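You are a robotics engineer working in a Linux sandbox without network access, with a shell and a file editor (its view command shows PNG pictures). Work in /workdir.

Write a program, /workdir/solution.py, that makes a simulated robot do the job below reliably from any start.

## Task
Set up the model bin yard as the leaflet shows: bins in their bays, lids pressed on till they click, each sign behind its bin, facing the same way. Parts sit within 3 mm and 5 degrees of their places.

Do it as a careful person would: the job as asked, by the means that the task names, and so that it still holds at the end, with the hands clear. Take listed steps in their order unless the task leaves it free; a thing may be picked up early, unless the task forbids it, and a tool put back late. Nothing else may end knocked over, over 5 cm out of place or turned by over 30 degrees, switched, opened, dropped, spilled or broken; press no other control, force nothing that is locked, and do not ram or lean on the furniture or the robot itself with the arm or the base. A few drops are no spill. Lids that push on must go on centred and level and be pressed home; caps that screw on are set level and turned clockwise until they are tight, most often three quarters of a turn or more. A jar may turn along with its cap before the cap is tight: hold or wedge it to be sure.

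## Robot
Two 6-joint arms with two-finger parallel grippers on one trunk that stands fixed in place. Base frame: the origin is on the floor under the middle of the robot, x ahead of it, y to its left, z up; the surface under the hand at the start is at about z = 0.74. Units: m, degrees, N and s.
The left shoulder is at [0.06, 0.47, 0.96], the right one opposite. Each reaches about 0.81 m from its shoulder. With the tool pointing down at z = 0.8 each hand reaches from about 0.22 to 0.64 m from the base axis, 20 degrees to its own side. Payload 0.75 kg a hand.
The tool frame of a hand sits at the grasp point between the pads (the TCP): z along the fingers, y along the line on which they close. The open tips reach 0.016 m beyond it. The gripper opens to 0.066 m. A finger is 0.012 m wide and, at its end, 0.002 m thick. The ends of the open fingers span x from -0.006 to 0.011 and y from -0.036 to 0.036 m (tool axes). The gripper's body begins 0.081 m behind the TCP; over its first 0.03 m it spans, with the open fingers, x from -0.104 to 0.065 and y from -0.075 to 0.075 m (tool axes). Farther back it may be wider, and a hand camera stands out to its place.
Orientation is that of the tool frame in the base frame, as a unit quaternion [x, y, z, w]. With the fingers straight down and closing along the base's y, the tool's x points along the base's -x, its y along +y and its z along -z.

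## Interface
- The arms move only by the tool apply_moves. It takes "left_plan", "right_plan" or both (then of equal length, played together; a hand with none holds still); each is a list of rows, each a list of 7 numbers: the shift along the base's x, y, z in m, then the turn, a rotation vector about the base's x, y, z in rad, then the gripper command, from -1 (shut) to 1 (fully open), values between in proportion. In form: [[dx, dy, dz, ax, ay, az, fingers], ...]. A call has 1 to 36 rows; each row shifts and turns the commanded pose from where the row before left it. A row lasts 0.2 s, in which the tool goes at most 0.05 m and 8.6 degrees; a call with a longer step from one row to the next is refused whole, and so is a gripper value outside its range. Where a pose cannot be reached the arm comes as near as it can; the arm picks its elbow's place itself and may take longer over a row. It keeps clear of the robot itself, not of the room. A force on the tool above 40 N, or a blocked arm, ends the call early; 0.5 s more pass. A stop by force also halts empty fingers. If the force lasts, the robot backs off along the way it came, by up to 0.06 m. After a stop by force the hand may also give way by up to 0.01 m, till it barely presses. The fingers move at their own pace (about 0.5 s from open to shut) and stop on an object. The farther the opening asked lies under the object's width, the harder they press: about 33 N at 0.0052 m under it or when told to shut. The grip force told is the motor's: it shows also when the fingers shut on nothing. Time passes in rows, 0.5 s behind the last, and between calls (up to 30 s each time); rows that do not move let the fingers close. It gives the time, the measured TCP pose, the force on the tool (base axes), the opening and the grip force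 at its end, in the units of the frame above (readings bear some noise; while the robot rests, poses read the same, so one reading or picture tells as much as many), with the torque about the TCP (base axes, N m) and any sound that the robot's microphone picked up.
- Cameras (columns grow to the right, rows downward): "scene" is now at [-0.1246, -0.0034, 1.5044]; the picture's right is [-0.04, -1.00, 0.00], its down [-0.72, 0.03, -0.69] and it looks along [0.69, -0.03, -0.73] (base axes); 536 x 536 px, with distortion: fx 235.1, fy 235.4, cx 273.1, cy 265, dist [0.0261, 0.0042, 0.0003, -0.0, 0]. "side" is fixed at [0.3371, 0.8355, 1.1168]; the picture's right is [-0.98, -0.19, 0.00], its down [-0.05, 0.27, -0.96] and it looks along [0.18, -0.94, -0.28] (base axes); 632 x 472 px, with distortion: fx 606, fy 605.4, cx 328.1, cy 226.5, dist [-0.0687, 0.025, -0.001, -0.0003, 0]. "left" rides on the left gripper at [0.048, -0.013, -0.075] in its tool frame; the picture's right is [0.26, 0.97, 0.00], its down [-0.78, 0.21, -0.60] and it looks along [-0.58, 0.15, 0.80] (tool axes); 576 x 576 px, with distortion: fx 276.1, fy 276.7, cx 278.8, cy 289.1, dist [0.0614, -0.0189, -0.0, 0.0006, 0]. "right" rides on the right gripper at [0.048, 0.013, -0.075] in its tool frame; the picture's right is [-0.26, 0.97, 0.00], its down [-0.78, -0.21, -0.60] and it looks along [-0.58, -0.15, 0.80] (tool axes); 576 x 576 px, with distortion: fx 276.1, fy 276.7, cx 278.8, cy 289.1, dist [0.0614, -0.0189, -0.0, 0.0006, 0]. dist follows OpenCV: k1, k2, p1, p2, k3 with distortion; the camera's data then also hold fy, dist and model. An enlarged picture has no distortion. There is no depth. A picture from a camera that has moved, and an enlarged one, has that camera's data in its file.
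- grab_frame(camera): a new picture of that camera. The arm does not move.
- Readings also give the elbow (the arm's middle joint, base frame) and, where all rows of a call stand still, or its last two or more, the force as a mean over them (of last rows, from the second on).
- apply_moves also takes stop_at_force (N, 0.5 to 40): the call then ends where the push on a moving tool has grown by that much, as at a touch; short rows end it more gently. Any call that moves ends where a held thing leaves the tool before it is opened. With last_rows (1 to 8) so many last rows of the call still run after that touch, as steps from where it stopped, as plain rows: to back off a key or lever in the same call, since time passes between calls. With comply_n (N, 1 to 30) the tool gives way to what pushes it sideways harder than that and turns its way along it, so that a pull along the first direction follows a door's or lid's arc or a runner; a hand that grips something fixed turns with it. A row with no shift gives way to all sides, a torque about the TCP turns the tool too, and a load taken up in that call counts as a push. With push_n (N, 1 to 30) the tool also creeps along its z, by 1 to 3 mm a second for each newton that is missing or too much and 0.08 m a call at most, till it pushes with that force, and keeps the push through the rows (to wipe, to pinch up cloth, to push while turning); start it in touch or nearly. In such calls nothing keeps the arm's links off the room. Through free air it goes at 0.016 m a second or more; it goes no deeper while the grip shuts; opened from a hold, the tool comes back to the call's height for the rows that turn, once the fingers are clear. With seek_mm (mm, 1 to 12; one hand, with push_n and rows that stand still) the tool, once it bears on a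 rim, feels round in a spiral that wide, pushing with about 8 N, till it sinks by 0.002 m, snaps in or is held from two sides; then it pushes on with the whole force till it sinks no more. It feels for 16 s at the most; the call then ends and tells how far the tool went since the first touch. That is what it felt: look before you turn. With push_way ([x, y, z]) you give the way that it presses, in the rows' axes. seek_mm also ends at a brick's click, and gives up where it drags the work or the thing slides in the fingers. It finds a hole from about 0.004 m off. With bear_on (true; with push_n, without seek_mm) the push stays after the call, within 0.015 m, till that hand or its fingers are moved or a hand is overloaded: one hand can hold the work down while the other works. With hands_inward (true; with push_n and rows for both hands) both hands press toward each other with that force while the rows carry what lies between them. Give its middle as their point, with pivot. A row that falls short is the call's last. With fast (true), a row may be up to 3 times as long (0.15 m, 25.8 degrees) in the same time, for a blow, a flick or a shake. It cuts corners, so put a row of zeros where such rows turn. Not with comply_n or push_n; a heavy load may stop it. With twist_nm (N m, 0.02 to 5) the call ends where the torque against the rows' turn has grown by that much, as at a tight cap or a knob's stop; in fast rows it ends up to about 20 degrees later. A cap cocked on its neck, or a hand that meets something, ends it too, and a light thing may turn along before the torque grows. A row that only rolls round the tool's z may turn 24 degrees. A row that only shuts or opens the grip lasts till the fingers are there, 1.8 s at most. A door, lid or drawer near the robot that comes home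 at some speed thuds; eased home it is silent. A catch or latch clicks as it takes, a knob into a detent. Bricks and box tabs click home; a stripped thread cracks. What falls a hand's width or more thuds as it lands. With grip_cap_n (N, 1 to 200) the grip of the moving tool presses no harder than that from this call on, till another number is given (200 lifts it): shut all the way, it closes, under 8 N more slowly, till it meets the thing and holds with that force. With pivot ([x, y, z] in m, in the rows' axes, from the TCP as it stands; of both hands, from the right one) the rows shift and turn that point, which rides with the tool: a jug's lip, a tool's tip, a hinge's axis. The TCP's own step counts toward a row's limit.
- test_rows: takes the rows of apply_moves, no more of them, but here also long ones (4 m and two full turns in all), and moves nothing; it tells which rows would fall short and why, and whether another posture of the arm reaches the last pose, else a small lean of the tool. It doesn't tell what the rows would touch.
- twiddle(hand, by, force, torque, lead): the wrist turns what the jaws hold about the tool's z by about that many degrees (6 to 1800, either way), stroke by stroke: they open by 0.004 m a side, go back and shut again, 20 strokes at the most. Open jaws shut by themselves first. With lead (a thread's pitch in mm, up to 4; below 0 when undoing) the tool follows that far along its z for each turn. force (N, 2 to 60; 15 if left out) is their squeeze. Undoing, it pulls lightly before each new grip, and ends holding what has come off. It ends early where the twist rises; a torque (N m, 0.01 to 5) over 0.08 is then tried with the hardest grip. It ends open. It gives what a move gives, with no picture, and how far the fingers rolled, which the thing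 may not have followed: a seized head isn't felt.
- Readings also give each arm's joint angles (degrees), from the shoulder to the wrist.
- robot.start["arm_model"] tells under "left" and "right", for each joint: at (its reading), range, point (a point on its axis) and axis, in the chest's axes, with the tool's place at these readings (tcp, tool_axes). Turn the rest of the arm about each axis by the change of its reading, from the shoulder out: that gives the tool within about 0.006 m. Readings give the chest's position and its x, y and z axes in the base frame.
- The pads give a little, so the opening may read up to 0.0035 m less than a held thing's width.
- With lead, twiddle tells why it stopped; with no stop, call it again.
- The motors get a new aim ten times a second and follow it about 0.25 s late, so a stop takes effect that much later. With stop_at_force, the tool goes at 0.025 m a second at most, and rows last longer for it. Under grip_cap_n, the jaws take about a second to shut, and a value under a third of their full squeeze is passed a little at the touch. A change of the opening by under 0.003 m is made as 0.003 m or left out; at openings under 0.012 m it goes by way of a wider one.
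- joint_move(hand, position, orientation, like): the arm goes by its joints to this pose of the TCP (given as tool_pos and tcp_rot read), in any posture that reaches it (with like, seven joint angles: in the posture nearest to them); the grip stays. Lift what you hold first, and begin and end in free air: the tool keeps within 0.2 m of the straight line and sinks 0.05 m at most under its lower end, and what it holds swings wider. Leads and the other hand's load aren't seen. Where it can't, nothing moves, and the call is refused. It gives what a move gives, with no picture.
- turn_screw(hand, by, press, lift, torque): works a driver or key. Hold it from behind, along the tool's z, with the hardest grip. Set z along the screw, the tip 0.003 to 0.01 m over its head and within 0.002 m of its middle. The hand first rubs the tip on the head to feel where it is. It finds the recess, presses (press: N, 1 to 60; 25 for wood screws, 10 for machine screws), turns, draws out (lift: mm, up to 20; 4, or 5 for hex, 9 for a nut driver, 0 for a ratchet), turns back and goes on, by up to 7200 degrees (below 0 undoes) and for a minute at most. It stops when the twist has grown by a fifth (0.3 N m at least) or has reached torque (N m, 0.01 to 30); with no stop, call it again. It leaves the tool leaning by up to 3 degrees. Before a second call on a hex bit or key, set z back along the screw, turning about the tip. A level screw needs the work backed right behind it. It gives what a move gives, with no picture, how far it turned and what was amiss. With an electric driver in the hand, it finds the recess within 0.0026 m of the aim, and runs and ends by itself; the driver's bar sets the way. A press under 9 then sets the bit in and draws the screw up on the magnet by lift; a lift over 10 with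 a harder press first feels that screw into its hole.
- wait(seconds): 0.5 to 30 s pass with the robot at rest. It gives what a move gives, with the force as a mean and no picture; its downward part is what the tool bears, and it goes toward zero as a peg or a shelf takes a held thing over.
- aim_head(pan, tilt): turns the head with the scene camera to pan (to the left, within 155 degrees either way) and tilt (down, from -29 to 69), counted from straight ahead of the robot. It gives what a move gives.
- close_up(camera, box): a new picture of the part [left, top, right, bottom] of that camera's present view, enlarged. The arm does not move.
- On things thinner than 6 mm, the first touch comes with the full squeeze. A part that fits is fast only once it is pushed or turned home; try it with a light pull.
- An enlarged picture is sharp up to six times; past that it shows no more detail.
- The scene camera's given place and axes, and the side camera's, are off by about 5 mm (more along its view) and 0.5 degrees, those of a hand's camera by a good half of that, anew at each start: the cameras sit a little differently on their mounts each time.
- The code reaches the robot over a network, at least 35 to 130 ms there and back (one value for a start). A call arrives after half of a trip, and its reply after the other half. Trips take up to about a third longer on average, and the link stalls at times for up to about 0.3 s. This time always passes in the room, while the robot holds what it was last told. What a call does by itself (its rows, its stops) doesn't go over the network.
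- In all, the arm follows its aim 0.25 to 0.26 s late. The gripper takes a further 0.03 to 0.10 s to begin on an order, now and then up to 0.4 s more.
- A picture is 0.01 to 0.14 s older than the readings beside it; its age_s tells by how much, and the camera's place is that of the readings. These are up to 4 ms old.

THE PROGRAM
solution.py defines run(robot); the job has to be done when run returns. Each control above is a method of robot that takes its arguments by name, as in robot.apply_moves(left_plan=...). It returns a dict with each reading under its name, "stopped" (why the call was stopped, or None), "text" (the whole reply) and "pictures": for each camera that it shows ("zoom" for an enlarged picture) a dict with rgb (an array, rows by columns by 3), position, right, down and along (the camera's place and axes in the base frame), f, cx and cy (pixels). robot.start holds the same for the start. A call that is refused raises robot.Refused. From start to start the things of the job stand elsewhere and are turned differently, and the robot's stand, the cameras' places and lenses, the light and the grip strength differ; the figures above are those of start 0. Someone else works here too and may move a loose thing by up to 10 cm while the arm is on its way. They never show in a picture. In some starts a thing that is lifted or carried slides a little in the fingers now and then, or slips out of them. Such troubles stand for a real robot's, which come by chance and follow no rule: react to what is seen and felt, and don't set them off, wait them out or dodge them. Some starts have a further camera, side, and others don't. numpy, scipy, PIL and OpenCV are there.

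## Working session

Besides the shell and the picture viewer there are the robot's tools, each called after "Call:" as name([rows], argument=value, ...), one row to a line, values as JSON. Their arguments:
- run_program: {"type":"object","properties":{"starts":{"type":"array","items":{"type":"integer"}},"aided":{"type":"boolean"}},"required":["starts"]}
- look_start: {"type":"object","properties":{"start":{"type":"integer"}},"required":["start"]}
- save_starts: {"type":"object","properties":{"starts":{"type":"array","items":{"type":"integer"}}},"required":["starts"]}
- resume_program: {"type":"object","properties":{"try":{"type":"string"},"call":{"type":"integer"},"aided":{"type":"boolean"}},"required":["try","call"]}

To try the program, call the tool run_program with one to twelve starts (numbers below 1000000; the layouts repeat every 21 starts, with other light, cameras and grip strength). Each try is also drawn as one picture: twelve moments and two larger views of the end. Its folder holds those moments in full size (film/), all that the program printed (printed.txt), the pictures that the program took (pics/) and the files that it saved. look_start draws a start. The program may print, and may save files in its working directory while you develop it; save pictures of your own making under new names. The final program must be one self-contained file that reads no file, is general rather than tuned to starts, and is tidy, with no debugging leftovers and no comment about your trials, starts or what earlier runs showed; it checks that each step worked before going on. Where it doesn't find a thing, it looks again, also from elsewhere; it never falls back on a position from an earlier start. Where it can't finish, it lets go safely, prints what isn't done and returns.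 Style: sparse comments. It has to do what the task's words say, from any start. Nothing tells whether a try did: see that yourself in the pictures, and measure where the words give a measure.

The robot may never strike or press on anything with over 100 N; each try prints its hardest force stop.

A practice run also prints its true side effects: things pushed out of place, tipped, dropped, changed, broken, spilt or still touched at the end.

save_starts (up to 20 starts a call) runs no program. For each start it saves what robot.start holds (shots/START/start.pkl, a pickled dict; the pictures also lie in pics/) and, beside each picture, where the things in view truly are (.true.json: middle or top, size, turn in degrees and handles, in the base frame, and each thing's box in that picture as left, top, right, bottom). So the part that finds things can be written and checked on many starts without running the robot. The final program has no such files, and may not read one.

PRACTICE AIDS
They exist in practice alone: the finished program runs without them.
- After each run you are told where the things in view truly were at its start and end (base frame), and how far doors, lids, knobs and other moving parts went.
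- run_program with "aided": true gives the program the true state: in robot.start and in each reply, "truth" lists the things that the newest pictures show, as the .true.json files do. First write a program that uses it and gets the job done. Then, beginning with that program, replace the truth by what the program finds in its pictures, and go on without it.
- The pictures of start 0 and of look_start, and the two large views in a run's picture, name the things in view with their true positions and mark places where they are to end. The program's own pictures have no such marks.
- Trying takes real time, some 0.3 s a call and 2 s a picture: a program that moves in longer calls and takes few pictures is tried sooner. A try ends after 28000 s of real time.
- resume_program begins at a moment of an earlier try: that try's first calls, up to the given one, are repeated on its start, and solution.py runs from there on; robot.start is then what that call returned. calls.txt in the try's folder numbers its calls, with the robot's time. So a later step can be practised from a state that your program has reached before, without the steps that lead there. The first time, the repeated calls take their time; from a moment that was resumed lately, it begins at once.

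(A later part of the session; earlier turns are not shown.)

```bash
cd /workdir && cat src/a_geom.py src/b_vision.py src/c_fit.py
```

```text
"""Sets up the model bin yard: bins into their bays, lids pressed on, signs behind them."""
import itertools

import cv2
import numpy as np
from scipy.sparse import coo_matrix
from scipy.sparse.csgraph import dijkstra
from scipy.spatial import ConvexHull
from scipy.spatial.transform import Rotation

MM = 0.001
DEG = np.pi / 180
UP = np.array([0.0, 0.0, 1.0])
UNITS = np.array([MM] * 3 + [DEG] * 3)


# ---------------------------------------------------------------- poses

def turn(vector):
    return cv2.Rodrigues(np.asarray(vector, float))[0]


def turn_of(R):
    return Rotation.from_matrix(R).as_rotvec()


def rx(a):
    return turn([a, 0, 0])


def ry(a):
    return turn([0, a, 0])


def rz(a):
    return turn([0, 0, a])


def pose(p=(0, 0, 0), R=None):
    T = np.eye(4)
    T[:3, 3] = p
    if R is not None:
        T[:3, :3] = R
    return T


def flat(x, y, z, yaw):
    return pose((x, y, z), rz(yaw))


def inv(T):
    return np.linalg.inv(T)


def at(T, P):
    return np.asarray(P, float) @ T[:3, :3].T + T[:3, 3]


def shifted(T, d):
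    return pose(T[:3, 3] + d, T[:3, :3])


def moved(T, step):
    return pose(T[:3, 3] + step[:3], turn(step[3:]) @ T[:3, :3])


def gap(A, B):
    """Shift and turn that take pose A to pose B."""
    return np.r_[B[:3, 3] - A[:3, 3], turn_of(B[:3, :3] @ A[:3, :3].T)]


def yaw_of(T):
    return np.arctan2(T[1, 0] - T[0, 1], T[0, 0] + T[1, 1])


def lean_of(T):
    return np.arccos(np.clip(T[2, 2], -1, 1))


def wrap(a):
    return (a + np.pi) % (2 * np.pi) - np.pi


def norm(v):
    return float(np.linalg.norm(v))


def trace(*words):
    print(*words)


def miss(thing):
    return ''


# ---------------------------------------------------------------- pictures

# hue range in degrees and least saturation
TINTS = {'red': (-14, 11, 0.55), 'yellow': (39, 60, 0.64), 'green': (80, 155, 0.45),
         'blue': (212, 245, 0.45), 'brown': (11, 27, 0.42)}


def ramp(x, middle, width):
    return np.clip((x - middle) / width + 0.5, 0, 1)


class View:
    """A white-balanced, undistorted picture with its camera."""

    def __init__(self, picture, cast=None):
        self.f = np.array([picture['f'], picture.get('fy', picture['f'])], float)
        self.c = np.array([picture['cx'], picture['cy']], float) - 0.5
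        axes = np.array([picture['right'], picture['down'], picture['along']], float).T
        self.T = pose(picture['position'], Rotation.from_matrix(axes).as_matrix())
        rgb = np.asarray(picture['rgb'], np.float32)[..., :3]
        self.size = np.array(rgb.shape[1::-1])
        if np.any(picture.get('dist', 0)):
            K = np.array([[self.f[0], 0, self.c[0]], [0, self.f[1], self.c[1]], [0, 0, 1]])
            maps = cv2.initUndistortRectifyMap(K, np.array(picture['dist'], float), None, K,
                                               tuple(map(int, self.size)), cv2.CV_32FC1)
            rgb = cv2.remap(rgb, *maps, cv2.INTER_LINEAR, borderMode=cv2.BORDER_REPLICATE)
        self.raw = rgb
        smooth = cv2.GaussianBlur(rgb, (0, 0), 1.0)
        self.cast = self.colour_cast(smooth) if cast is None else cast
        self.rgb = cv2.GaussianBlur(rgb, (0, 0), 0.6) / self.cast
        self.hsv = cv2.cvtColor(smooth / self.cast, cv2.COLOR_RGB2HSV)
        self.white = max(60.0, float(np.percentile(self.hsv[::4, ::4, 2], 90)))
        self.maps = {}

    @staticmethod
    def colour_cast(rgb):
        px = rgb[::3, ::3].reshape(-1, 3)
        cast = np.ones(3, np.float32)
        for spread in (0.27, 0.1):
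            top, low = (px / cast).max(1), (px / cast).min(1)
            grey = px[(top > 60) & (px.max(1) < 248) & (top - low < spread * top)]
            if len(grey) > 200:
                cast = np.median(grey / grey.mean(1, keepdims=True), 0)
        return cast

    def tint(self, kind):
        """How much each pixel looks like that kind of surface, from 0 to 1."""
        if kind not in self.maps:
            h, s, v = cv2.split(self.hsv)
            if kind in TINTS:
                low, high, least = TINTS[kind]
                off = np.abs((h - (low + high) / 2 + 180) % 360 - 180)
                m = ramp(-off, (low - high) / 2, 4) * ramp(s, least, 0.16) * ramp(s * v, 0.13 * self.white, 10)
            elif kind == 'pale':
                m = ramp(-s, -0.25, 0.15) * ramp(v, 0.5 * self.white, 0.25 * self.white)
            else:
                m = ramp(-v, -0.25 * self.white, 0.12 * self.white)
            self.maps[kind] = m.astype(np.float32)
        return self.maps[kind]

    def project(self, P):
        Q = (np.asarray(P) - self.T[:3, 3]) @ self.T[:3, :3]
        return self.c + self.f * Q[..., :2] / np.maximum(Q[..., 2:], 1e-4), Q[..., 2]

    def ray(self, uv):
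        d = (np.asarray(uv, float) - self.c) / self.f
        return np.concatenate([d, np.ones(d.shape[:-1] + (1,))], -1) @ self.T[:3, :3].T

    def on_level(self, uv, z):
        d = self.ray(uv)
        return self.T[:3, 3] + d * ((z - self.T[2, 3]) / np.minimum(d[..., 2:], -1e-6))

    def inside(self, uv, margin=0):
        return ((uv > margin) & (uv < self.size - 1 - margin)).all(-1)


def read(image, uv):
    uv = np.asarray(uv, np.float32)
    return cv2.remap(image, uv[..., 0], uv[..., 1], cv2.INTER_LINEAR, borderMode=cv2.BORDER_REPLICATE)


# ---------------------------------------------------------------- shapes

def ring(w, d, z, r=0.0, x=0.0, y=0.0):
    """Counter-clockwise outline of a level rectangle with rounded corners."""
    points = []
    for k, (sx, sy) in enumerate(((1, 1), (-1, 1), (-1, -1), (1, -1))):
        for a in (k + np.linspace(0, 1, 4 if r else 1)) * np.pi / 2:
            points.append((x + sx * (w / 2 - r) + r * np.cos(a), y + sy * (d / 2 - r) + r * np.sin(a), z))
    return np.array(points)


def block(w, d, z0, z1, r=0.0, x=0.0, y=0.0):
    """A box whose edges are all rounded by r."""
    if not r:
        return np.vstack([ring(w, d, z, 0, x, y) for z in (z0, z1)])
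    rings = []
    for a in (0, 0.7, np.pi / 2):
        cut, rise = r * (1 - np.cos(a)), r * (1 - np.sin(a))
        rings += [ring(w - 2 * cut, d - 2 * cut, z, r - cut + 1e-6, x, y) for z in (z0 + rise, z1 - rise)]
    return np.vstack(rings)


class Shape:
    """Convex solids and the outlines drawn on them, given in mm."""

    def __init__(self):
        self.V = np.zeros((0, 3))
        self.solids = []
        self.lines = []

    def _add(self, points):
        first = len(self.V)
        self.V = np.vstack([self.V, np.asarray(points, float) * MM])
        return np.arange(first, len(self.V))

    def solid(self, points, kind=None):
        ids = self._add(points)
        planes = ConvexHull(self.V[ids]).equations
        planes = planes[np.unique(planes.round(5), axis=0, return_index=True)[1]]
        self.solids.append((ids, planes, kind))

    def outline(self, points, kind, sides=None):
        """Counter-clockwise as seen from outside; kind tells what lies within."""
        ids = self._add(points)
        P = self.V[ids]
        normal = np.cross(P, np.roll(P, -1, 0)).sum(0)
        for k in range(len(ids)) if sides is None else sides:
            self.lines.append((ids[k], ids[(k + 1) % len(ids)], kind, normal / norm(normal)))

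    def skin(self, spacing=7 * MM):
        """Points all over the solids' surfaces."""
        points = []
        for ids, _, _ in self.solids:
            for a, b, c in self.V[ids][ConvexHull(self.V[ids]).simplices]:
                n = int(max(norm(b - a), norm(c - a), norm(c - b)) / spacing) + 1
                i, j = np.triu_indices(n + 1)
                points.append(a + np.outer(i, b - a) / n + np.outer(j - i, c - a) / n)
        points = np.vstack(points)
        return points[np.unique(np.round(points / (0.6 * spacing)), axis=0, return_index=True)[1]]

    def distance(self, P):
        """About how far the nearest of the points is."""
        low, high = self.V.min(0) - 0.04, self.V.max(0) + 0.04
        P = P[((P > low) & (P < high)).all(1)]
        if not len(P):
            return 0.04
        return min((P @ planes[:, :3].T + planes[:, 3]).max(1).min() for _, planes, _ in self.solids)


def hidden(eye, P, bodies, behind=None):
    """Which points are covered, seen from the eye; or lie before a solid of the kind 'behind'."""
    covered = np.zeros(len(P), bool)
    for shape, T in bodies:
        origin = at(inv(T), eye)
        rays = (P - eye) @ T[:3, :3]
        length = np.linalg.norm(rays, axis=1)
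        for ids, planes, kind in shape.solids:
            middle = shape.V[ids].mean(0)
            radius = np.linalg.norm(shape.V[ids] - middle, axis=1).max()
            near = np.flatnonzero(np.linalg.norm(np.cross(rays, middle - origin), axis=1) < radius * length)
            if not len(near):
                continue
            slope = rays[near] @ planes[:, :3].T
            t = -(planes[:, :3] @ origin + planes[:, 3]) / np.where(np.abs(slope) < 1e-12, 1e-12, slope)
            enter = np.where(slope < 0, t, 0).max(1)
            leave = np.where(slope >= 0, t, 9).min(1)
            limit = 1 - 1.2 * MM / length[near]
            if behind is not None and kind in TINTS:
                limit = np.where(behind[near] == kind, 9, limit)
            covered[near] |= (enter < leave) & (enter < limit)
    return covered


class Edges:
    """Visible points on the edges of some bodies, with their outward normals in the picture."""

    def __init__(self, view, bodies, others=(), spacing=5.0):
        eye = view.T[:3, 3]
        rows = []
        for number, (shape, T) in enumerate(bodies):
            W = at(T, shape.V)
            uv, depth = view.project(W)
            sight = at(inv(T), eye)
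            lines = [(a, b, kind, 0) for a, b, kind, normal in shape.lines
                     if normal @ (sight - shape.V[a]) > 0.12 * norm(sight - shape.V[a])]
            for ids, _, kind in shape.solids:
                if kind and depth[ids].min() > 0.01:
                    hull = ids[cv2.convexHull(uv[ids].astype(np.float32), clockwise=True, returnPoints=False)[:, 0]]
                    lines += [(a, b, kind, 1) for a, b in zip(hull, np.roll(hull, -1))]
            for a, b, kind, rim in lines:
                near = max(0.04, (depth[a] + depth[b]) / 2)
                span = norm(uv[a] - uv[b]) if min(depth[a], depth[b]) > 0.03 else norm(W[a] - W[b]) * view.f[0] / near
                if span > 0.8 * spacing:
                    n = int(min(span / spacing, 90)) or 1
                    rows += [(number, a, b, t, kind, rim, W[a], W[b]) for t in (np.arange(n) + 0.5) / n]
        self.count = 0
        if not rows:
            return
        body, a, b, t, kind, rim, A, B = map(np.array, zip(*rows))
        P = A + (B - A) * t[:, None]
        uv, depth = view.project(P)
        along = view.project(P + (B - A) * 1e-3)[0] - uv
        along /= np.linalg.norm(along, axis=1, keepdims=True) + 1e-12
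        out = along[:, ::-1] * [-1, 1]
        keep = np.flatnonzero((depth > 0.02) & view.inside(uv, 6))
        everything = list(bodies) + list(others)
        beside = eye + view.ray(uv[keep] + 2.5 * out[keep]) * depth[keep, None]
        clear = ~hidden(eye, P[keep], everything)
        clear &= ~(hidden(eye, beside, everything, kind[keep]) & (rim[keep] > 0))
        keep = keep[clear]
        self.count = len(keep)
        self.body, self.a, self.b, self.t, self.kind = body[keep], a[keep], b[keep], t[keep], kind[keep]
        self.P, self.uv, self.out, self.depth = P[keep], uv[keep], out[keep], depth[keep]

    def evidence(self, view, reach):
        """For each point, how like its edge the picture is at each offset along the normal."""
        steps = np.arange(-reach - 5, reach + 6)
        uv = self.uv[:, None] + steps[None, :, None] * self.out[:, None]
        side = self.out[:, None, ::-1] * [1.3, -1.3]
        rgb = (read(view.rgb, uv) + read(view.rgb, uv + side) + read(view.rgb, uv - side)) / 3
        slope = np.gradient(rgb, axis=1)
        level = rgb.max(2) + 0.2 * view.white
        strength = np.linalg.norm(slope, axis=2) / np.sqrt(3)
        brighter = slope.mean(2)
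        gate = np.ones_like(strength)
        for kind in set(self.kind):
            k = self.kind == kind
            if kind in ('dark', 'black'):
                strength[k] = np.maximum(brighter[k], 0)
            elif kind == 'light':
                strength[k] = np.maximum(-brighter[k], 0)
            if kind in TINTS or kind in ('pale', 'black'):
                m = read(view.tint(kind), uv[k])
                within = np.maximum(np.roll(m, 2, 1), np.roll(m, 4, 1))
                beyond = np.minimum(np.roll(m, -2, 1), np.roll(m, -4, 1))
                gate[k] = within if kind == 'pale' else np.clip(1.5 * (within - beyond), 0.25 * within, 1)
        gate *= view.inside(uv, 2)
        peak = (strength >= np.roll(strength, 1, 1)) & (strength > np.roll(strength, -1, 1))
        before, after = np.roll(strength, 1, 1), np.roll(strength, -1, 1)
        place = steps + 0.5 * (before - after) / np.minimum(before + after - 2 * strength, -1e-6)
        score = np.minimum(strength / level / 0.06, 1) ** 2 * gate * peak * (0.7 + 0.3 * np.tanh(5 * strength / level))
        return place[:, 5:-5], score[:, 5:-5]

    def match(self, view, reach):
        place, score = self.evidence(view, int(np.ceil(reach)))
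        best = (score * np.exp(-(place / reach) ** 2)).argmax(1)
        rows = np.arange(self.count)
        return place[rows, best], np.where(score[rows, best] > 0.08, score[rows, best], 0)

    def slopes(self, view, centre):
        """Change of each offset with a shift of the bodies and a turn about the centre."""
        a = self.out * view.f / self.depth[:, None]
        g = np.c_[a, -(a * (self.uv - view.c) / view.f).sum(1)] @ view.T[:3, :3].T
        return np.c_[g, np.cross(self.P - centre, g)]


# ---------------------------------------------------------------- fitting shapes to pictures

class Fit:
    """The rigid move D that lays some bodies on a picture, and how well they then lie on it."""

    def __init__(self, D, centre, share=0.0, count=0, information=None):
        self.D, self.share, self.count, self.information = D, share, count, information
        self.step = np.r_[at(D, centre) - centre, turn_of(D[:3, :3])]

    def good(self, share=0.55, count=25):
        return self.share >= share and self.count >= count


def about(centre, step):
    R = turn(step[3:])
    return pose(centre + step[:3] - R @ centre, R)


def spread(shift, rise, lean, yaw):
    """Covariance of a pose from its uncertainties in mm and degrees."""
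    return np.diag(np.square([shift * MM, shift * MM, rise * MM, lean * DEG, lean * DEG, yaw * DEG]))


def refine(views, bodies, centre, prior, others=(), start=None, reaches=(8, 5, 3, 2)):
    """Pulls the edges of the bodies onto those in pictures taken from one place."""
    D = np.eye(4) if start is None else start
    stiffness = np.linalg.inv(prior)
    fit = Fit(D, centre)
    for reach in reaches:
        here = at(D, centre)
        found = []
        for view in views:
            edges = Edges(view, [(shape, D @ T) for shape, T in bodies], others)
            if edges.count:
                offset, trust = edges.match(view, reach)
                _, which, many = np.unique(np.c_[edges.body, edges.a, edges.b], axis=0,
                                           return_inverse=True, return_counts=True)
                # points on one edge err together
                trust = trust / (0.25 + 0.04 * many[which.ravel()])
                found.append(np.c_[offset, trust, np.maximum(1.2, 0.5 * MM * view.f[0] / edges.depth), edges.slopes(view, here)])
        if sum(map(len, found)) < 8:
            return Fit(D, centre)
        found = np.vstack(found)
        offset, trust, allowed, J = found[:, 0], found[:, 1], found[:, 2], found[:, 3:]
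        step = np.zeros(6)
        for width in np.geomspace(reach, max(0.7, reach / 4), 6):
            w = trust / (1 + ((offset - J @ step) / width) ** 2) ** 2
            information = J.T @ (J * w[:, None])
            step = np.linalg.solve(information + stiffness, J.T @ (w * offset) - stiffness @ fit.step)
        D = about(here, step) @ D
        hit = (np.abs(offset - J @ step) < allowed) & (trust > 0)
        fit = Fit(D, centre, float(hit.mean()), int(hit.sum()), information)
    return fit


def slide(view, bodies, centre, reach, others=(), rolls=(0,), depths=(1,), keep=2):
    """Rough matches by colour, from sliding the outlines over the picture."""
    eye = view.T[:3, 3]
    edges = Edges(view, bodies, others, spacing=8)
    if edges.count < 8:
        return []
    kinds = np.where(edges.kind == 'light', 'pale', edges.kind)
    use = np.flatnonzero([kind in TINTS or kind in ('pale', 'black') for kind in kinds])
    if len(use) < 6:
        return []
    use = use[np.linspace(0, len(use) - 1, min(len(use), 140)).astype(int)]
    stride = max(2.0, reach / 14)
    grid = np.arange(-reach, reach + 0.1, stride)
    shifts = np.array(list(itertools.product(grid, grid)))
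    sight = (centre - eye) / norm(centre - eye)
    middle = view.project(centre)[0]
    turns = [turn(np.cross(sight, view.ray(middle + s) / norm(view.ray(middle + s)))) for s in shifts]
    turns = np.array(turns)
    found = []
    for roll, far in itertools.product(rolls, depths):
        D = about(centre, np.r_[(far - 1) * (centre - eye), roll * sight])
        uv = view.project(eye + np.einsum('sij,pj->spi', turns, at(D, edges.P[use]) - eye))[0]
        score = np.zeros(len(shifts))
        for kind in set(kinds[use]):
            k = kinds[use] == kind
            out = edges.out[use][k] * (1 + stride)
            score += (read(view.tint(kind), uv[:, k] - out) - read(view.tint(kind), uv[:, k] + out)).sum(1)
        score *= 1 - 0.15 * (shifts ** 2).sum(1) / reach ** 2
        for i in np.argsort(-score)[:12]:
            found.append((score[i] / len(use), shifts[i], pose(eye - turns[i] @ eye, turns[i]) @ D))
    best = []
    for item in sorted(found, key=lambda item: -item[0]):
        if len(best) < keep and all(norm(item[1] - other[1]) > 2.5 * stride for other in best):
            best.append(item)
    return [D for _, _, D in best]


def locate(view, bodies, centre, prior, others=(), reach=30, middle=None):
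    """Like refine, but from a guess that may be off by so many pixels."""
    middle = centre if middle is None else middle
    starts = [None] + slide(view, bodies, middle, reach, others, np.array([-4, 0, 4]) * DEG, (0.94, 1, 1.06), 3)
    fits = [refine([view], bodies, centre, prior, others, D, (12, 8, 5, 3, 2)) for D in starts]
    return max(fits, key=lambda fit: fit.count * fit.share)


def match(views, bodies, centre, prior, others, reach, enough):
    """Fits to a wide picture, searching farther if need be, and then to its enlarged parts as well."""
    fit = refine(views[:1], bodies, centre, prior, others)
    if reach > 20 or not fit.good(enough):
        middle = np.mean([at(T, shape.V).mean(0) for shape, T in bodies], 0)
        if not views[0].inside(views[0].project(middle)[0], 60):
            middle = centre
        wider = locate(views[0], bodies, centre, prior, others, max(reach, 16), middle)
        fit = max(fit, wider, key=lambda each: each.count * each.share)
    if len(views) > 1:
        sharp = refine(views, bodies, centre, prior, others, fit.D, (5, 3, 2))
        sharp.share = (sharp.share + fit.share) / 2
        return sharp
    return fit
```

```bash
cd /workdir && cat src/d_parts.py src/e_arm.py
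```

```text
# ---------------------------------------------------------------- the parts of the model

# Each part has its origin under its middle, x to the right and y to the back, as the leaflet shows it.
COLUMNS = {'blue': -123, 'yellow': -41, 'red': 41, 'green': 123}
SLAB, WALL, WALL_Y = 18, 40, 58
# how deep a part sinks in from the rim, and its y and z on the base then
DEPTHS = {'bin': 9 * MM, 'lid': 4 * MM, 'sign': 20 * MM}
PLACES = {'bin': (-18.1, 9), 'lid': (-18.1, 81), 'sign': (WALL_Y, 20)}


def base_shape():
    shape = Shape()
    shape.solid(block(336, 144, 0, SLAB), 'dark')
    shape.outline(ring(336, 144, SLAB), 'plain', sides=(1, 2, 3))
    shape.solid(block(336, 28, SLAB, WALL, y=WALL_Y), 'brown')
    shape.outline(ring(336, 28, WALL, y=WALL_Y), 'plain')
    half = [(21.25, -40.4), (21.25, -10), (26.8, -10), (26.8, 11.8)]
    bay = half + [(-x, y) for x, y in half[::-1]]
    for column in COLUMNS.values():
        shape.outline([(column + x, y, SLAB) for x, y in bay], 'dark')
        shape.outline(ring(74, 16, SLAB + 0.4, 0, column, -58), 'light')
        shape.outline(ring(10.7, 10.7, WALL, 0, column, WALL_Y), 'dark')
    return shape


def bin_shape(colour):
    shape = Shape()
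    shape.solid(np.vstack([ring(40, 42, 0, 4), ring(50, 52, 75.5, 4.5), ring(49, 51, 76, 4)]), colour)
    shape.outline(ring(45, 47, 76, 2.7), 'plain')
    shape.solid(block(33.5, 3.4, 68, 71.4, y=32), colour)
    angles = np.linspace(0, 2 * np.pi, 14, endpoint=False)
    for side in (1, -1):
        shape.solid([(side * x, 19 + 10 * np.cos(a), 10 + 10 * np.sin(a)) for x in (21.4, 25.7) for a in angles], 'black')
    return shape


def lid_shape(colour):
    shape = Shape()
    shape.solid(block(44, 46, 0, 4))
    shape.solid(block(53, 55, 4, 12, 1.8), colour)
    shape.solid(block(30, 12, 10, 24, 2), colour)
    shape.outline(ring(52, 54, 11.5), 'plain')
    shape.outline(ring(29, 11, 23.5), 'plain')
    return shape


def sign_shape(colour):
    shape = Shape()
    shape.solid(np.vstack([ring(7.6, 7.6, 0), ring(10, 10, 1.6), ring(10, 10, 84)]), 'plain')
    shape.solid(block(46, 12, 84, 130, 1.1), colour)
    shape.outline([(x, -6.15, 107 + y) for x, y, _ in ring(37.1, 37.1, 0, 2.5)], 'pale')
    return shape


def finger_shape(side):
    shape = Shape()
    corners = [(8.6, 0, 16.6), (8.6, 1.6, 16.6), (-1.2, -0.1, 16.4), (-26.1, 6.6, -55), (22, 4, -55),
               (19.4, 22.8, -35), (-10, 22.8, -35)]
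    shape.solid(np.array(corners) * [1, side, 1], 'black')
    shape.solid(block(54, 66, -95, -27, 12, x=5, y=side * 39))
    return shape


FINGERS = {side: finger_shape(side) for side in (1, -1)}
FINGERTIP = np.array([3.7, 0, 16.4]) * MM


def fingers_at(tool, width):
    return [(shape, tool @ pose((0, side * width / 2, 0))) for side, shape in FINGERS.items()]


def hand_shape():
    shape = Shape()
    shape.solid(block(80, 150, -115, -81))
    shape.solid(block(66, 50, -145, -81, x=-71))
    shape.solid(block(34, 56, -100, -62, x=51))
    shape.solid(block(90, 90, -250, -115))
    return shape


HAND_BODY = hand_shape()


SHAPES = {'base': lambda colour: base_shape(), 'bin': bin_shape, 'lid': lid_shape, 'sign': sign_shape}
# the ways down, in its own frame, with which a thing can lie on the table; standing comes first
DOWNS = {'base': [-UP], 'bin': [-UP, (1, 0, 0), (-1, 0, 0), (0, 1, 0), (0, -1, 0), UP],
         'lid': [-UP, (1, 0, 0), (0, 1, 0), UP, (0, 1, 1)], 'sign': [-UP, (0, 1, 0), (0, -1, 0), (1, 0, 0), (-1, 0, 0)]}


class Thing:
    def __init__(self, kind, colour):
        self.kind, self.colour = kind, colour
        self.name = 'base' if kind == 'base' else f'{colour} {kind}'
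        self.shape = SHAPES[kind](colour)
        self.middle = next(self.shape.V[ids] for ids, _, tint in self.shape.solids if tint == colour).mean(0)
        self.skin = self.shape.skin()
        self.rests = [self.rest(down) for down in DOWNS[kind]]
        self.T = None
        self.home = self.clicked = False

    def rest(self, down):
        """Its pose when it lies that way on a floor at height 0."""
        planes = ConvexHull(self.shape.V).equations
        face = planes[np.argmax(planes[:, :3] @ down / -(planes @ [*self.middle, 1]))]
        R = Rotation.align_vectors([-UP], [face[:3]])[0].as_matrix()
        return pose(-face[3] * UP - R @ self.middle * [1, 1, 0], R)

    def body(self, T=None):
        return self.shape, self.T if T is None else T

    def centre(self, T=None):
        return at(self.T if T is None else T, self.middle)

    def foot(self, T=None):
        return at(self.T if T is None else T, self.shape.V)[:, 2].min()

    def places(self, base):
        """The poses in which it is at home on a base in that pose."""
        T = base @ pose(np.array([COLUMNS[self.colour], *PLACES[self.kind]]) * MM)
        return [T, T @ flat(0, 0, 0, np.pi)] if self.kind == 'lid' else [T]

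    def place(self, base):
        return min(self.places(base), key=lambda T: norm(gap(T, self.T)[3:]))

    def seated(self, base, lean=4 * DEG):
        off = gap(self.place(base), self.T)
        return norm(off[:2]) < 3.5 * MM and abs(off[2]) < 2.7 * MM and norm(off[3:5]) < lean and abs(off[5]) < 5 * DEG


# ---------------------------------------------------------------- arms

UPPER, FOREARM, HAND = np.array([0.06, 0, 0.3]), 0.3, 0.1997
LIMITS = np.array([[-150, 150], [-100, 66], [36, 168], [-160, 160], [14, 120], [-165, 165]]) * DEG
# how far each joint's aim runs ahead before the joint follows
PLAY = np.array([0.16, 0.74, 0.37, 0.22, 0.24, 0.19]) * DEG
# likely size of an arm's errors: joint offsets, its stand's place and turn, its hand's place and turn
ERRORS = np.r_[np.array([1.2, 0.8, 0.8, 2.5, 2, 2.5]) * DEG, np.array([1.5, 1.5, 3]) * MM, np.array([0.4, 0.4, 0.1]) * DEG,
               np.ones(3) * MM, np.ones(3) * 0.4 * DEG]
OPEN = 0.066


class Trouble(Exception):
    """A step did not work out."""


def tool_turn(heading, tilt=0.0, lean=0.0):
    """Fingers down and the camera looking along the heading; tilt swings the tips that way, lean to the side."""
    return rz(heading) @ rx(lean) @ ry(np.pi - tilt)


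class Arm:
    """Poses are where the tool truly is, as far as the errors of the readings are known."""

    def __init__(self, robot, side):
        self.robot, self.side = robot, side
        self.shoulder = np.array([0.06, 0.47 if side == 'left' else -0.47, 0.9601])
        self.rest = pose((0.33, 1.06 * self.shoulder[1], 1.05), tool_turn(0))
        self.error = np.zeros(len(ERRORS))
        self.slack, self.ahead = np.zeros(6), np.zeros(6)
        self.fingers = 1.0
        self.held = self.in_hand = self.held_width = None
        self.heard = ''
        self.note(robot.start)

    def note(self, reply):
        R = Rotation.from_quat(reply[self.side + '_tcp_rot']).as_matrix()
        self.q = self.solve(pose(reply[self.side + '_tool_pos'], R))
        self.width = reply[self.side + '_gripper_width']
        self.force = np.array(reply[self.side + '_ft_force'])

    def forward(self, q):
        R = rz(q[0]) @ ry(q[1])
        elbow = self.shoulder + R @ UPPER
        R = R @ ry(q[2])
        wrist = elbow + FOREARM * R[:, 2]
        R = R @ rz(q[3]) @ ry(q[4]) @ rz(q[5])
        return pose(wrist + HAND * R[:, 2], R)

    def solve(self, T):
        x, y, z = T[:3, 3] - HAND * T[:3, 2] - self.shoulder
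        a = norm(UPPER)
        bend = np.arccos(np.clip((x * x + y * y + z * z - a * a - FOREARM ** 2) / (2 * a * FOREARM), -1, 1))
        rise = np.arctan2(np.hypot(x, y), z) - np.arctan2(FOREARM * np.sin(bend), a + FOREARM * np.cos(bend))
        crank = np.arctan2(UPPER[0], UPPER[2])
        swing = np.arctan2(y, x)
        W = (rz(swing) @ ry(rise + bend)).T @ T[:3, :3]
        return np.array([swing, rise - crank, bend + crank, np.arctan2(W[1, 2], W[0, 2]),
                         np.arccos(np.clip(W[2, 2], -1, 1)), np.arctan2(W[2, 1], -W[2, 0])])

    def true(self, q, error=None):
        e = self.error if error is None else error
        return about(self.shoulder, e[6:12]) @ self.forward(q + e[:6]) @ about(np.zeros(3), e[12:])

    def joints(self, T):
        e = self.error
        return self.solve(inv(about(self.shoulder, e[6:12])) @ T @ inv(about(np.zeros(3), e[12:]))) - e[:6]

    @property
    def tool(self):
        return self.true(self.q)

    def error_slopes(self):
        T = self.tool
        return np.array([gap(T, self.true(self.q, self.error + d)) for d in np.eye(len(ERRORS)) * 1e-4]).T / 1e-4

    def leeway(self, q):
        """How far the joints would be from their limits."""
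        return np.minimum(q - LIMITS[:, 0], LIMITS[:, 1] - q).min()

    def margin(self, T):
        return self.leeway(self.joints(T))

    def send(self, postures, **options):
        """Moves the joints' aims as the postures differ from the present one; False if something stopped that."""
        before = self.q
        poses = [self.forward(q) for q in [before, *postures]]
        steps = []
        for A, B in zip(poses, poses[1:]):
            step = gap(A, B)
            n = int(max(norm(step[:3]) / 0.048, norm(step[3:]) / (8.3 * DEG))) + 1
            steps += [step / n] * n
        for first in range(0, len(steps), 36):
            rows = [[*map(float, step), self.fingers] for step in steps[first:first + 36]]
            reply = self.robot.apply_moves(**{self.side + '_plan': rows}, **options)
            self.note(reply)
            self.heard += str(reply.get('heard', ''))
            odd = [l for l in reply['text'].split('\n') if not l.startswith(('t:', 'left', 'right', 'chest', 'head', 'truth', 'stops so'))]
            if odd:
                trace('   !', str(odd)[:400])
            if reply['stopped']:
                break
        if len(postures) > 2:
            for step in np.diff([before, *postures], axis=0):
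                self.slack = np.clip(self.slack + step, -PLAY, PLAY)
        else:
            self.slack = np.clip(self.slack + postures[-1] - self.q, -PLAY - 0.08 * DEG, PLAY + 0.08 * DEG)
        self.ahead = self.ahead + postures[-1] - self.q
        if reply['stopped']:
            self.slack, self.ahead = np.zeros(6), np.zeros(6)
        if self.held and (self.width < self.held_width - 6 * MM or 'left the tool' in str(reply['stopped'])):
            lost, self.held = self.held, None
            raise Trouble(f'the {lost.name} slipped out')
        return not reply['stopped']

    def line(self, goals, stride=0.03, start=None):
        """Postures that take the tool on straight lines through the goals."""
        postures = []
        for A, B in zip([self.tool if start is None else start, *goals], goals):
            step = gap(A, B)
            n = int(max(norm(step[:3]) / stride, norm(step[3:]) / (5 * DEG))) + 1
            postures += [self.joints(moved(A, t * step)) for t in np.arange(1, n + 1) / n]
        return postures

    def swing(self, goals):
        """Postures that take the joints evenly from one goal to the next."""
        postures = [self.q]
        for goal in goals:
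            a, b = postures[-1], self.joints(goal)
            n = int(max(norm(gap(self.true(a), goal)[:3]) / 0.032, np.abs(b - a).max() / (7.5 * DEG))) + 1
            postures += list(np.linspace(a, b, n + 1)[1:])
        return postures[1:]

    def raised(self, T, height):
        """The pose lifted to at least that height, and drawn in as far as the reach demands."""
        lifted = shifted(T, UP * max(0, height - T[2, 3]))
        inward = (self.shoulder - T[:3, 3]) * [1, 1, 0]
        options = [shifted(lifted, share * inward) for share in np.arange(0, 0.3, 0.02)]
        return max(options, key=lambda each: min(self.margin(each), 2 * DEG))

    def follow(self, postures, **options):
        """Goes through the postures, with each joint's aim ahead by its play."""
        lead, aims = -self.slack, []
        for q, step in zip(postures, np.diff([self.q, *postures], axis=0)):
            lead = np.clip(lead + self.slack + 4 * step, -PLAY, PLAY) - self.slack
            aims.append(q + lead)
        return self.send(aims, **options)

    def travel(self, goals, stride=0.03, **options):
        postures = self.line(goals, stride)
        return self.follow(postures, **options) if len(postures) > 2 else self.nudge(goals[-1], **options)

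    def brace(self):
        """Call while nothing bears on the tool, before the moves made with bear."""
        self.ahead = self.slack.copy()

    def bear(self, goals, stride=0.015):
        """Aims at the goals like a spring, however far something holds the tool back."""
        aim = self.q + self.ahead - self.slack
        return self.follow([q + self.slack - self.ahead for q in self.line(goals, stride, self.true(aim))])

    def nudge(self, goal, **options):
        """A short move that also takes up the play of the joints."""
        wanted = self.joints(goal) - self.q
        weight = np.tanh(wanted / (0.12 * DEG))
        return self.send([self.q + wanted + weight * PLAY - np.abs(weight) * self.slack], **options)

    def settle(self, goal, within=1.5 * MM, tries=4):
        for _ in range(tries):
            off = gap(self.tool, goal)
            if norm(off[:3]) < within and norm(off[3:]) < 1.5 * DEG:
                return
            self.travel([goal])

    def push(self, newtons, **options):
        self.send([self.q] * 6, push_n=newtons, push_way=[0, 0, -1], **options)
        self.slack = np.zeros(6)

    def grip(self, width, **options):
        self.fingers = float(np.clip(2 * width / OPEN - 1, -1, 1))
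        self.send([self.q], **options)

    def release(self, width=OPEN):
        self.held = None
        self.grip(width)
```

```bash
cd /workdir && cat src/f_find.py src/g_sight.py
```

```text
# ---------------------------------------------------------------- finding things on the table

TABLE = 0.74
FIELD = np.array([[0.15, -0.68], [0.95, 0.68]])


def plan_view(wide, tiles):
    """The scene camera's pictures joined into one that looks straight down, a pixel to a millimetre."""
    eye = wide.T[:3, 3]
    rows, columns = np.round((FIELD[1] - FIELD[0]) / MM).astype(int)
    x, y = np.meshgrid(FIELD[1, 0] - MM * np.arange(rows), FIELD[1, 1] - MM * np.arange(columns), indexing='ij')
    ground = np.stack([x, y, np.full_like(x, TABLE)], -1)
    rough = read(wide.raw, wide.project(ground)[0])
    rgb = rough.copy()
    for tile in tiles:
        uv = tile.project(ground)[0]
        covered = tile.inside(uv, 1)
        if covered.any():
            sharp = read(tile.raw, uv)[covered]
            rgb[covered] = sharp * rough[covered].mean() / sharp.mean()
    cy, cx = (FIELD[1] - eye[:2]) / MM + 0.5
    return View({'rgb': rgb, 'position': eye, 'right': [0, -1, 0], 'down': [-1, 0, 0], 'along': -UP,
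                 'f': (eye[2] - TABLE) / MM, 'cx': cx, 'cy': cy}, wide.cast)


def painted(view, bodies, corner, size, colour):
    """A window in which 1 marks the colour, 2 what is black, 3 the first body's rest and 4 the other bodies."""
    canvas = np.zeros(size[::-1], np.uint8)
    layers = []
    for number, (shape, T) in enumerate(bodies):
        uv, depth = view.project(at(T, shape.V))
        for ids, _, kind in shape.solids:
            if depth[ids].min() > 0.005:
                mark = 4 if number else 1 if kind == colour else 2 if kind == 'black' else 3
                layers.append((norm(at(T, shape.V[ids].mean(0)) - view.T[:3, 3]) + 0.2 * (kind == 'dark'), uv[ids], mark))
    for _, points, mark in sorted(layers, key=lambda layer: -layer[0]):
        cv2.fillConvexPoly(canvas, cv2.convexHull(np.round((points - corner) * 16).astype(np.int32)), mark, shift=4)
    shape, T = bodies[0]
    sight = at(inv(T), view.T[:3, 3])
    panel = [a for a, _, kind, normal in shape.lines if kind == 'pale' and normal @ (sight - shape.V[a]) > 0]
    if panel:
        points = view.project(at(T, shape.V[panel]))[0]
        cv2.fillConvexPoly(canvas, cv2.convexHull(np.round((points - corner) * 16).astype(np.int32)), 3, shift=4)
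    return canvas


def window(image, corner, size):
    return cv2.warpAffine(image, np.array([[1, 0, -corner[0]], [0, 1, -corner[1]]], float), tuple(map(int, size)))


def frame_of(view, thing, T, border):
    uv = np.clip(view.project(at(T, thing.shape.V))[0], -200, view.size + 200)
    corner = np.floor(uv.min(0)).astype(int) - border
    return corner, np.ceil(uv.max(0)).astype(int) + border - corner


def likeness(view, thing, T, others=()):
    """How well the thing's colours agree with the picture there, from 0 to 1."""
    corner, size = frame_of(view, thing, T, 12)
    marks = painted(view, [thing.body(T), *others], corner, size, thing.colour)
    seen = window(np.ones(view.size[::-1], np.float32), corner, size) > 0
    tint, black = window(view.tint(thing.colour), corner, size), window(view.tint('black'), corner, size)
    own, wheels = (marks == 1) & seen, (marks == 2) & seen
    near = cv2.dilate(own.astype(np.uint8), np.ones((17, 17))).astype(bool) & ~own & (marks != 4)
    return (tint[own].sum() + 2 * black[wheels].sum()) / (own.sum() + 2 * wheels.sum() + tint[near].sum() + 30)


def patches(view, colour, least):
    mask = cv2.morphologyEx((view.tint(colour) > 0.5).astype(np.uint8), cv2.MORPH_CLOSE, np.ones((5, 5)))
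    _, _, stats, middles = cv2.connectedComponentsWithStats(mask)
    found = []
    for (x, y, w, h, area), middle in zip(stats[1:], middles[1:]):
        if area >= least:
            found.append(middle)
            if min(w, h) > 20 and 90 < max(w, h) < 260 and colour != 'brown':
                found += [np.array([x + w * a, y + h * b]) for a in (0.25, 0.75) for b in (0.25, 0.75)]
    return found


def guesses(view, thing, rests, reach=24):
    """Places where a patch of the thing's colour has the thing's outline, the best first."""
    tint, black = view.tint(thing.colour), view.tint('black')
    found = []
    for middle, rest in itertools.product(patches(view, thing.colour, 1500 if thing.kind == 'base' else 250), rests):
        ground = view.on_level(middle, thing.centre(rest)[2])
        for yaw in np.arange(0, 360, 6 if thing.kind == 'base' else 15) * DEG:
            T = flat(0, 0, 0, yaw) @ rest
            T = shifted(T, ground - thing.centre(T))
            corner, size = frame_of(view, thing, T, 8)
            marks = painted(view, [thing.body(T)], corner, size, thing.colour)
            own, wheels = (marks == 1).astype(np.float32), (marks == 2).astype(np.float32)
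            weights = own - (cv2.dilate(own, np.ones((15, 15))) - own)
            score = cv2.matchTemplate(window(tint, corner - reach, size + 2 * reach), weights, cv2.TM_CCORR)
            if wheels.any():
                score += cv2.matchTemplate(window(black, corner - reach, size + 2 * reach), 2 * wheels, cv2.TM_CCORR)
            _, best, _, place = cv2.minMaxLoc(score / (own.sum() + 2 * wheels.sum() + 30))
            found.append((best, shifted(T, view.on_level(middle + np.array(place) - reach, ground[2]) - ground)))
    kept = []
    for best, T in sorted(found, key=lambda item: -item[0]):
        if best > 0.25 and all(norm(gap(T, other)[:3]) > 0.02 or norm(gap(T, other)[3:]) > 25 * DEG for other in kept):
            kept.append(T)
    return kept


def find(view, thing, rests, others=(), tries=10):
    """The pose in which the thing best fits the plan view, and how well."""
    best = (0, None)
    for T in guesses(view, thing, rests)[:tries]:
        fit = refine([view], [thing.body(T)], thing.centre(T), spread(10, 1, 0.3, 10), others, reaches=(8, 5, 3, 2))
        T = fit.D @ T
        score = np.sqrt(fit.share * likeness(view, thing, T, others)) * min(1, fit.count / 15)
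        best = max(best, (score, T), key=lambda item: item[0])
    return best


# ---------------------------------------------------------------- keeping track of things

BOARD = 0.748
STRAY = spread(0.35, 0.35, 0.1, 0.1)


class Sight:
    """Knows where things are, and learns the arms' errors from pictures of the base."""

    def __init__(self, robot, arms):
        self.robot, self.arms = robot, arms
        self.base = Thing('base', 'brown')
        self.parts = [Thing(kind, colour) for kind in ('bin', 'lid', 'sign') for colour in COLUMNS]
        self.covariance = np.diag(np.square(np.r_[ERRORS, ERRORS, 0.01, 0.01, 2 * DEG]))
        self.scene_fix = np.eye(4)
        self.casts, self.mounts, self.read_mounts = {}, {}, {}
        self.scene = self.plan = None
        for arm in arms:
            self.mount_camera(arm, robot.start['pictures'][arm.side])

    def mount_camera(self, arm, picture):
        """Finds from the fingertips how the hand's camera sits."""
        view = View(picture)
        prior = spread(3, 3, 0.3, 0.3)
        fit = refine([view], fingers_at(arm.tool, arm.width), view.T[:3, 3], prior, reaches=(30, 22, 16, 10, 6, 3, 2))
        self.casts[arm.side] = view.cast
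        self.read_mounts[arm.side] = inv(arm.tool) @ view.T
        self.mounts[arm.side] = inv(fit.D @ arm.tool) @ view.T

    def bodies(self, *without):
        return [thing.body() for thing in [self.base, *self.parts] if thing.T is not None and thing not in without]

    def points(self, *without):
        things = [thing for thing in [self.base, *self.parts] if thing.T is not None and thing not in without]
        return np.vstack([np.zeros((0, 3))] + [at(thing.T, thing.skin) for thing in things])

    def move_base(self, T):
        T = flat(*T[:2, 3], TABLE, yaw_of(T))
        for part in self.parts:
            if part.home:
                part.T = T @ inv(self.base.T) @ part.T
        self.base.T = T

    def forget_base(self):
        self.covariance[-3:, -3:] += np.diag(np.square([0.015, 0.015, 4 * DEG]))

    def zoom(self, camera, wide, point, radius):
        (u, v), depth = wide.project(point)
        half = float(np.clip(wide.f[0] * radius / max(depth, 0.02), wide.size[0] / 12, wide.size[0] / 3))
        u, v = np.clip([u, v], half, wide.size - half)
        box = [float(u - half), float(v - half), float(u + half), float(v + half)]
        view = View(self.robot.close_up(camera=camera, box=box)['pictures']['zoom'], wide.cast)
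        view.T = wide.T
        return view

    def overview(self):
        wide = View(self.robot.grab_frame(camera='scene')['pictures']['scene'])
        self.scene = wide.T, [wide] + [self.zoom('scene', wide, (0.52, y, TABLE), 0.28) for y in (0.38, -0.38, 0)]
        return self.lay_out()

    def lay_out(self):
        T, views = self.scene
        for view in views:
            view.T = self.scene_fix @ T
        self.plan = plan_view(views[0], views[1:])
        return self.plan

    def find_base(self):
        score, T = find(self.overview(), self.base, [pose((0, 0, TABLE))], self.bodies(self.base), 6)
        trace('find base', round(score, 2))
        if score < 0.5:
            raise Trouble('the base is not to be seen')
        self.move_base(T)
        self.forget_base()

    def find_part(self, view, part):
        """Searches the view for the part, first standing and then lying."""
        others = self.bodies(part)
        best = (0, None)
        for rests in (part.rests[:1], part.rests[1:]):
            if best[0] < 0.7:
                best = max(best, find(view, part, [shifted(T, UP * BOARD) for T in rests], others), key=lambda item: item[0])
        part.T = best[1] if best[0] > 0.5 else None
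        trace('survey', part.name, round(best[0], 2), miss(part))

    def find_parts(self):
        """Checks the parts against the latest plan view, and searches for those that are gone."""
        held = [arm.held for arm in self.arms]
        for part in self.parts:
            if part.T is not None and part not in held:
                like = likeness(self.plan, part, part.T, self.bodies(part))
                trace('check', part.name, round(like, 2))
                if like < (0.3 if part.home else 0.6):
                    part.T, part.home = None, False
        for part in self.parts:
            if part.T is None:
                self.find_part(self.plan, part)

    def mend_scene_camera(self):
        """Corrects the scene camera's place so that the latest plan view shows the base where the hands saw it."""
        plan = self.plan
        fit = locate(plan, [self.base.body()], plan.T[:3, 3], spread(5, 6, 0.5, 0.5), self.bodies(self.base), 24, self.base.centre())
        trace('mend', fit.share, fit.count, fit.step / UNITS)
        if fit.good():
            self.scene_fix = inv(fit.D) @ self.scene_fix
            self.lay_out()

    def look(self, arm):
        view = View(self.robot.grab_frame(camera=arm.side)['pictures'][arm.side], self.casts[arm.side])
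        q = arm.solve(view.T @ inv(self.read_mounts[arm.side]))
        arm.slack, arm.ahead, arm.q = arm.slack + arm.q - q, arm.ahead + arm.q - q, q
        self.attach(arm, view)
        return view

    def attach(self, arm, view):
        view.T = arm.tool @ self.mounts[arm.side]
        if arm.held and arm.held is not self.base:
            arm.held.T = arm.tool @ arm.in_hand

    def see_base(self, arm, view, reach=0):
        """The base's pose as the hand's picture shows it; improves the knowledge of the arm's errors."""
        base, centre = self.base, arm.tool[:3, 3]
        first = self.arms.index(arm) * len(ERRORS)
        G = np.zeros((6, len(self.covariance)))
        G[:, first:first + len(ERRORS)] = -arm.error_slopes()
        G[:2, -3:-1] = np.eye(2)
        G[:, -1] = np.r_[np.cross(UP, centre - base.T[:3, 3]), UP]
        kept = self.covariance.copy()
        kept[-3:, -3:] += np.diag(np.square([0.3 * MM, 0.3 * MM, 0.1 * DEG]))
        loose = kept.copy()
        loose[-3:, -3:] += np.diag(np.square([0.015, 0.015, 4 * DEG]))
        prior = G @ loose @ G.T + STRAY
        others = self.bodies(base) + fingers_at(arm.tool, arm.width)
        fit = match([view], [base.body()], centre, prior, others, reach, 0.75)
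        trace('  base', arm.side, round(fit.share, 2), fit.count, (fit.step / UNITS).round(1))
        if not fit.good(0.7, 60):
            return None
        pull = (fit.information + np.linalg.inv(prior)) @ fit.step
        for P in (kept, loose):
            stiffness = np.linalg.inv(G @ P @ G.T + STRAY)
            after = np.linalg.inv(fit.information + stiffness)
            step = after @ pull
            if step @ stiffness @ step < 25:
                break
        gain = P @ G.T @ stiffness
        change = gain @ step
        self.covariance = P - gain @ (np.linalg.inv(stiffness) - after) @ gain.T
        seen = inv(arm.tool) @ fit.D @ base.T
        for number, each in enumerate(self.arms):
            each.error = each.error + change[number * len(ERRORS):(number + 1) * len(ERRORS)]
        self.move_base(flat(*(base.T[:2, 3] + change[-3:-1]), TABLE, yaw_of(base.T) + change[-1]))
        self.attach(arm, view)
        trace('    ->', miss(base), (arm.error[:6] / DEG).round(1))
        return arm.tool @ seen

    def track_base(self, arm):
        """Finds the held base again, which turns between the fingers as it drags on the table."""
        view, tip = self.look(arm), at(arm.tool, FINGERTIP)
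        best = (0, arm.tool @ arm.in_hand)
        for angle in (0, -6, 6, -12, 12, -18, 18, -24, 24):
            self.move_base(about(tip, np.r_[0, 0, 0, UP * angle * DEG]) @ arm.tool @ arm.in_hand)
            others = self.bodies(self.base) + fingers_at(arm.tool, arm.width)
            fit = refine([view], [self.base.body()], tip, spread(6, 2, 0.5, 5), others, reaches=(22, 14, 8, 5, 3, 2))
            if fit.good(0.6, 50) and fit.share > best[0]:
                best = fit.share, fit.D @ self.base.T
            if best[0] > 0.85:
                break
        self.move_base(best[1])
        self.forget_base()
        trace('  track', round(best[0], 2), angle, miss(self.base), arm.width, arm.force, (gap(arm.tool @ arm.in_hand, self.base.T) / UNITS).round(1))
        arm.in_hand = inv(arm.tool) @ self.base.T
        return best[0] > 0

    def see(self, arm, view, part, prior, reach=0, poses=None):
        """Fits a part to the hand's picture, from its pose as known or from each of the poses in turn."""
        others = self.bodies(part) + fingers_at(arm.tool, arm.width)
        best = (0, None)
        for T in poses or [part.T]:
            fit = match([view], [part.body(T)], part.centre(T), prior, others, reach, 0.6)
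            like = likeness(view, part, fit.D @ T, others)
            trace('  ', part.name, round(fit.share, 2), fit.count, round(like, 2), (fit.step / UNITS).round(1))
            if fit.good(0.5, 25) and like > 0.55 and fit.share > best[0]:
                best = fit.share, fit.D @ T
            if best[0] > 0.66:
                break
        if best[0]:
            part.T = best[1]
            trace('    ->', miss(part))
            if arm.held is part:
                arm.in_hand = inv(arm.tool) @ part.T
        return best[0] > 0

    def see_held(self, arm, view, prior):
        """Fits the held part, which may have swung between the fingertips."""
        part, tool = arm.held, arm.tool
        poses = [about(at(tool, FINGERTIP), np.r_[0, 0, 0, tool[:3, 1] * angle * DEG]) @ part.T for angle in (0, -10, 10, -22, 22)]
        if not self.see(arm, view, part, prior) and not self.see(arm, view, part, spread(5, 5, 6, 4), 30, poses):
            raise Trouble(f'the {part.name} is not seen in the hand')
```

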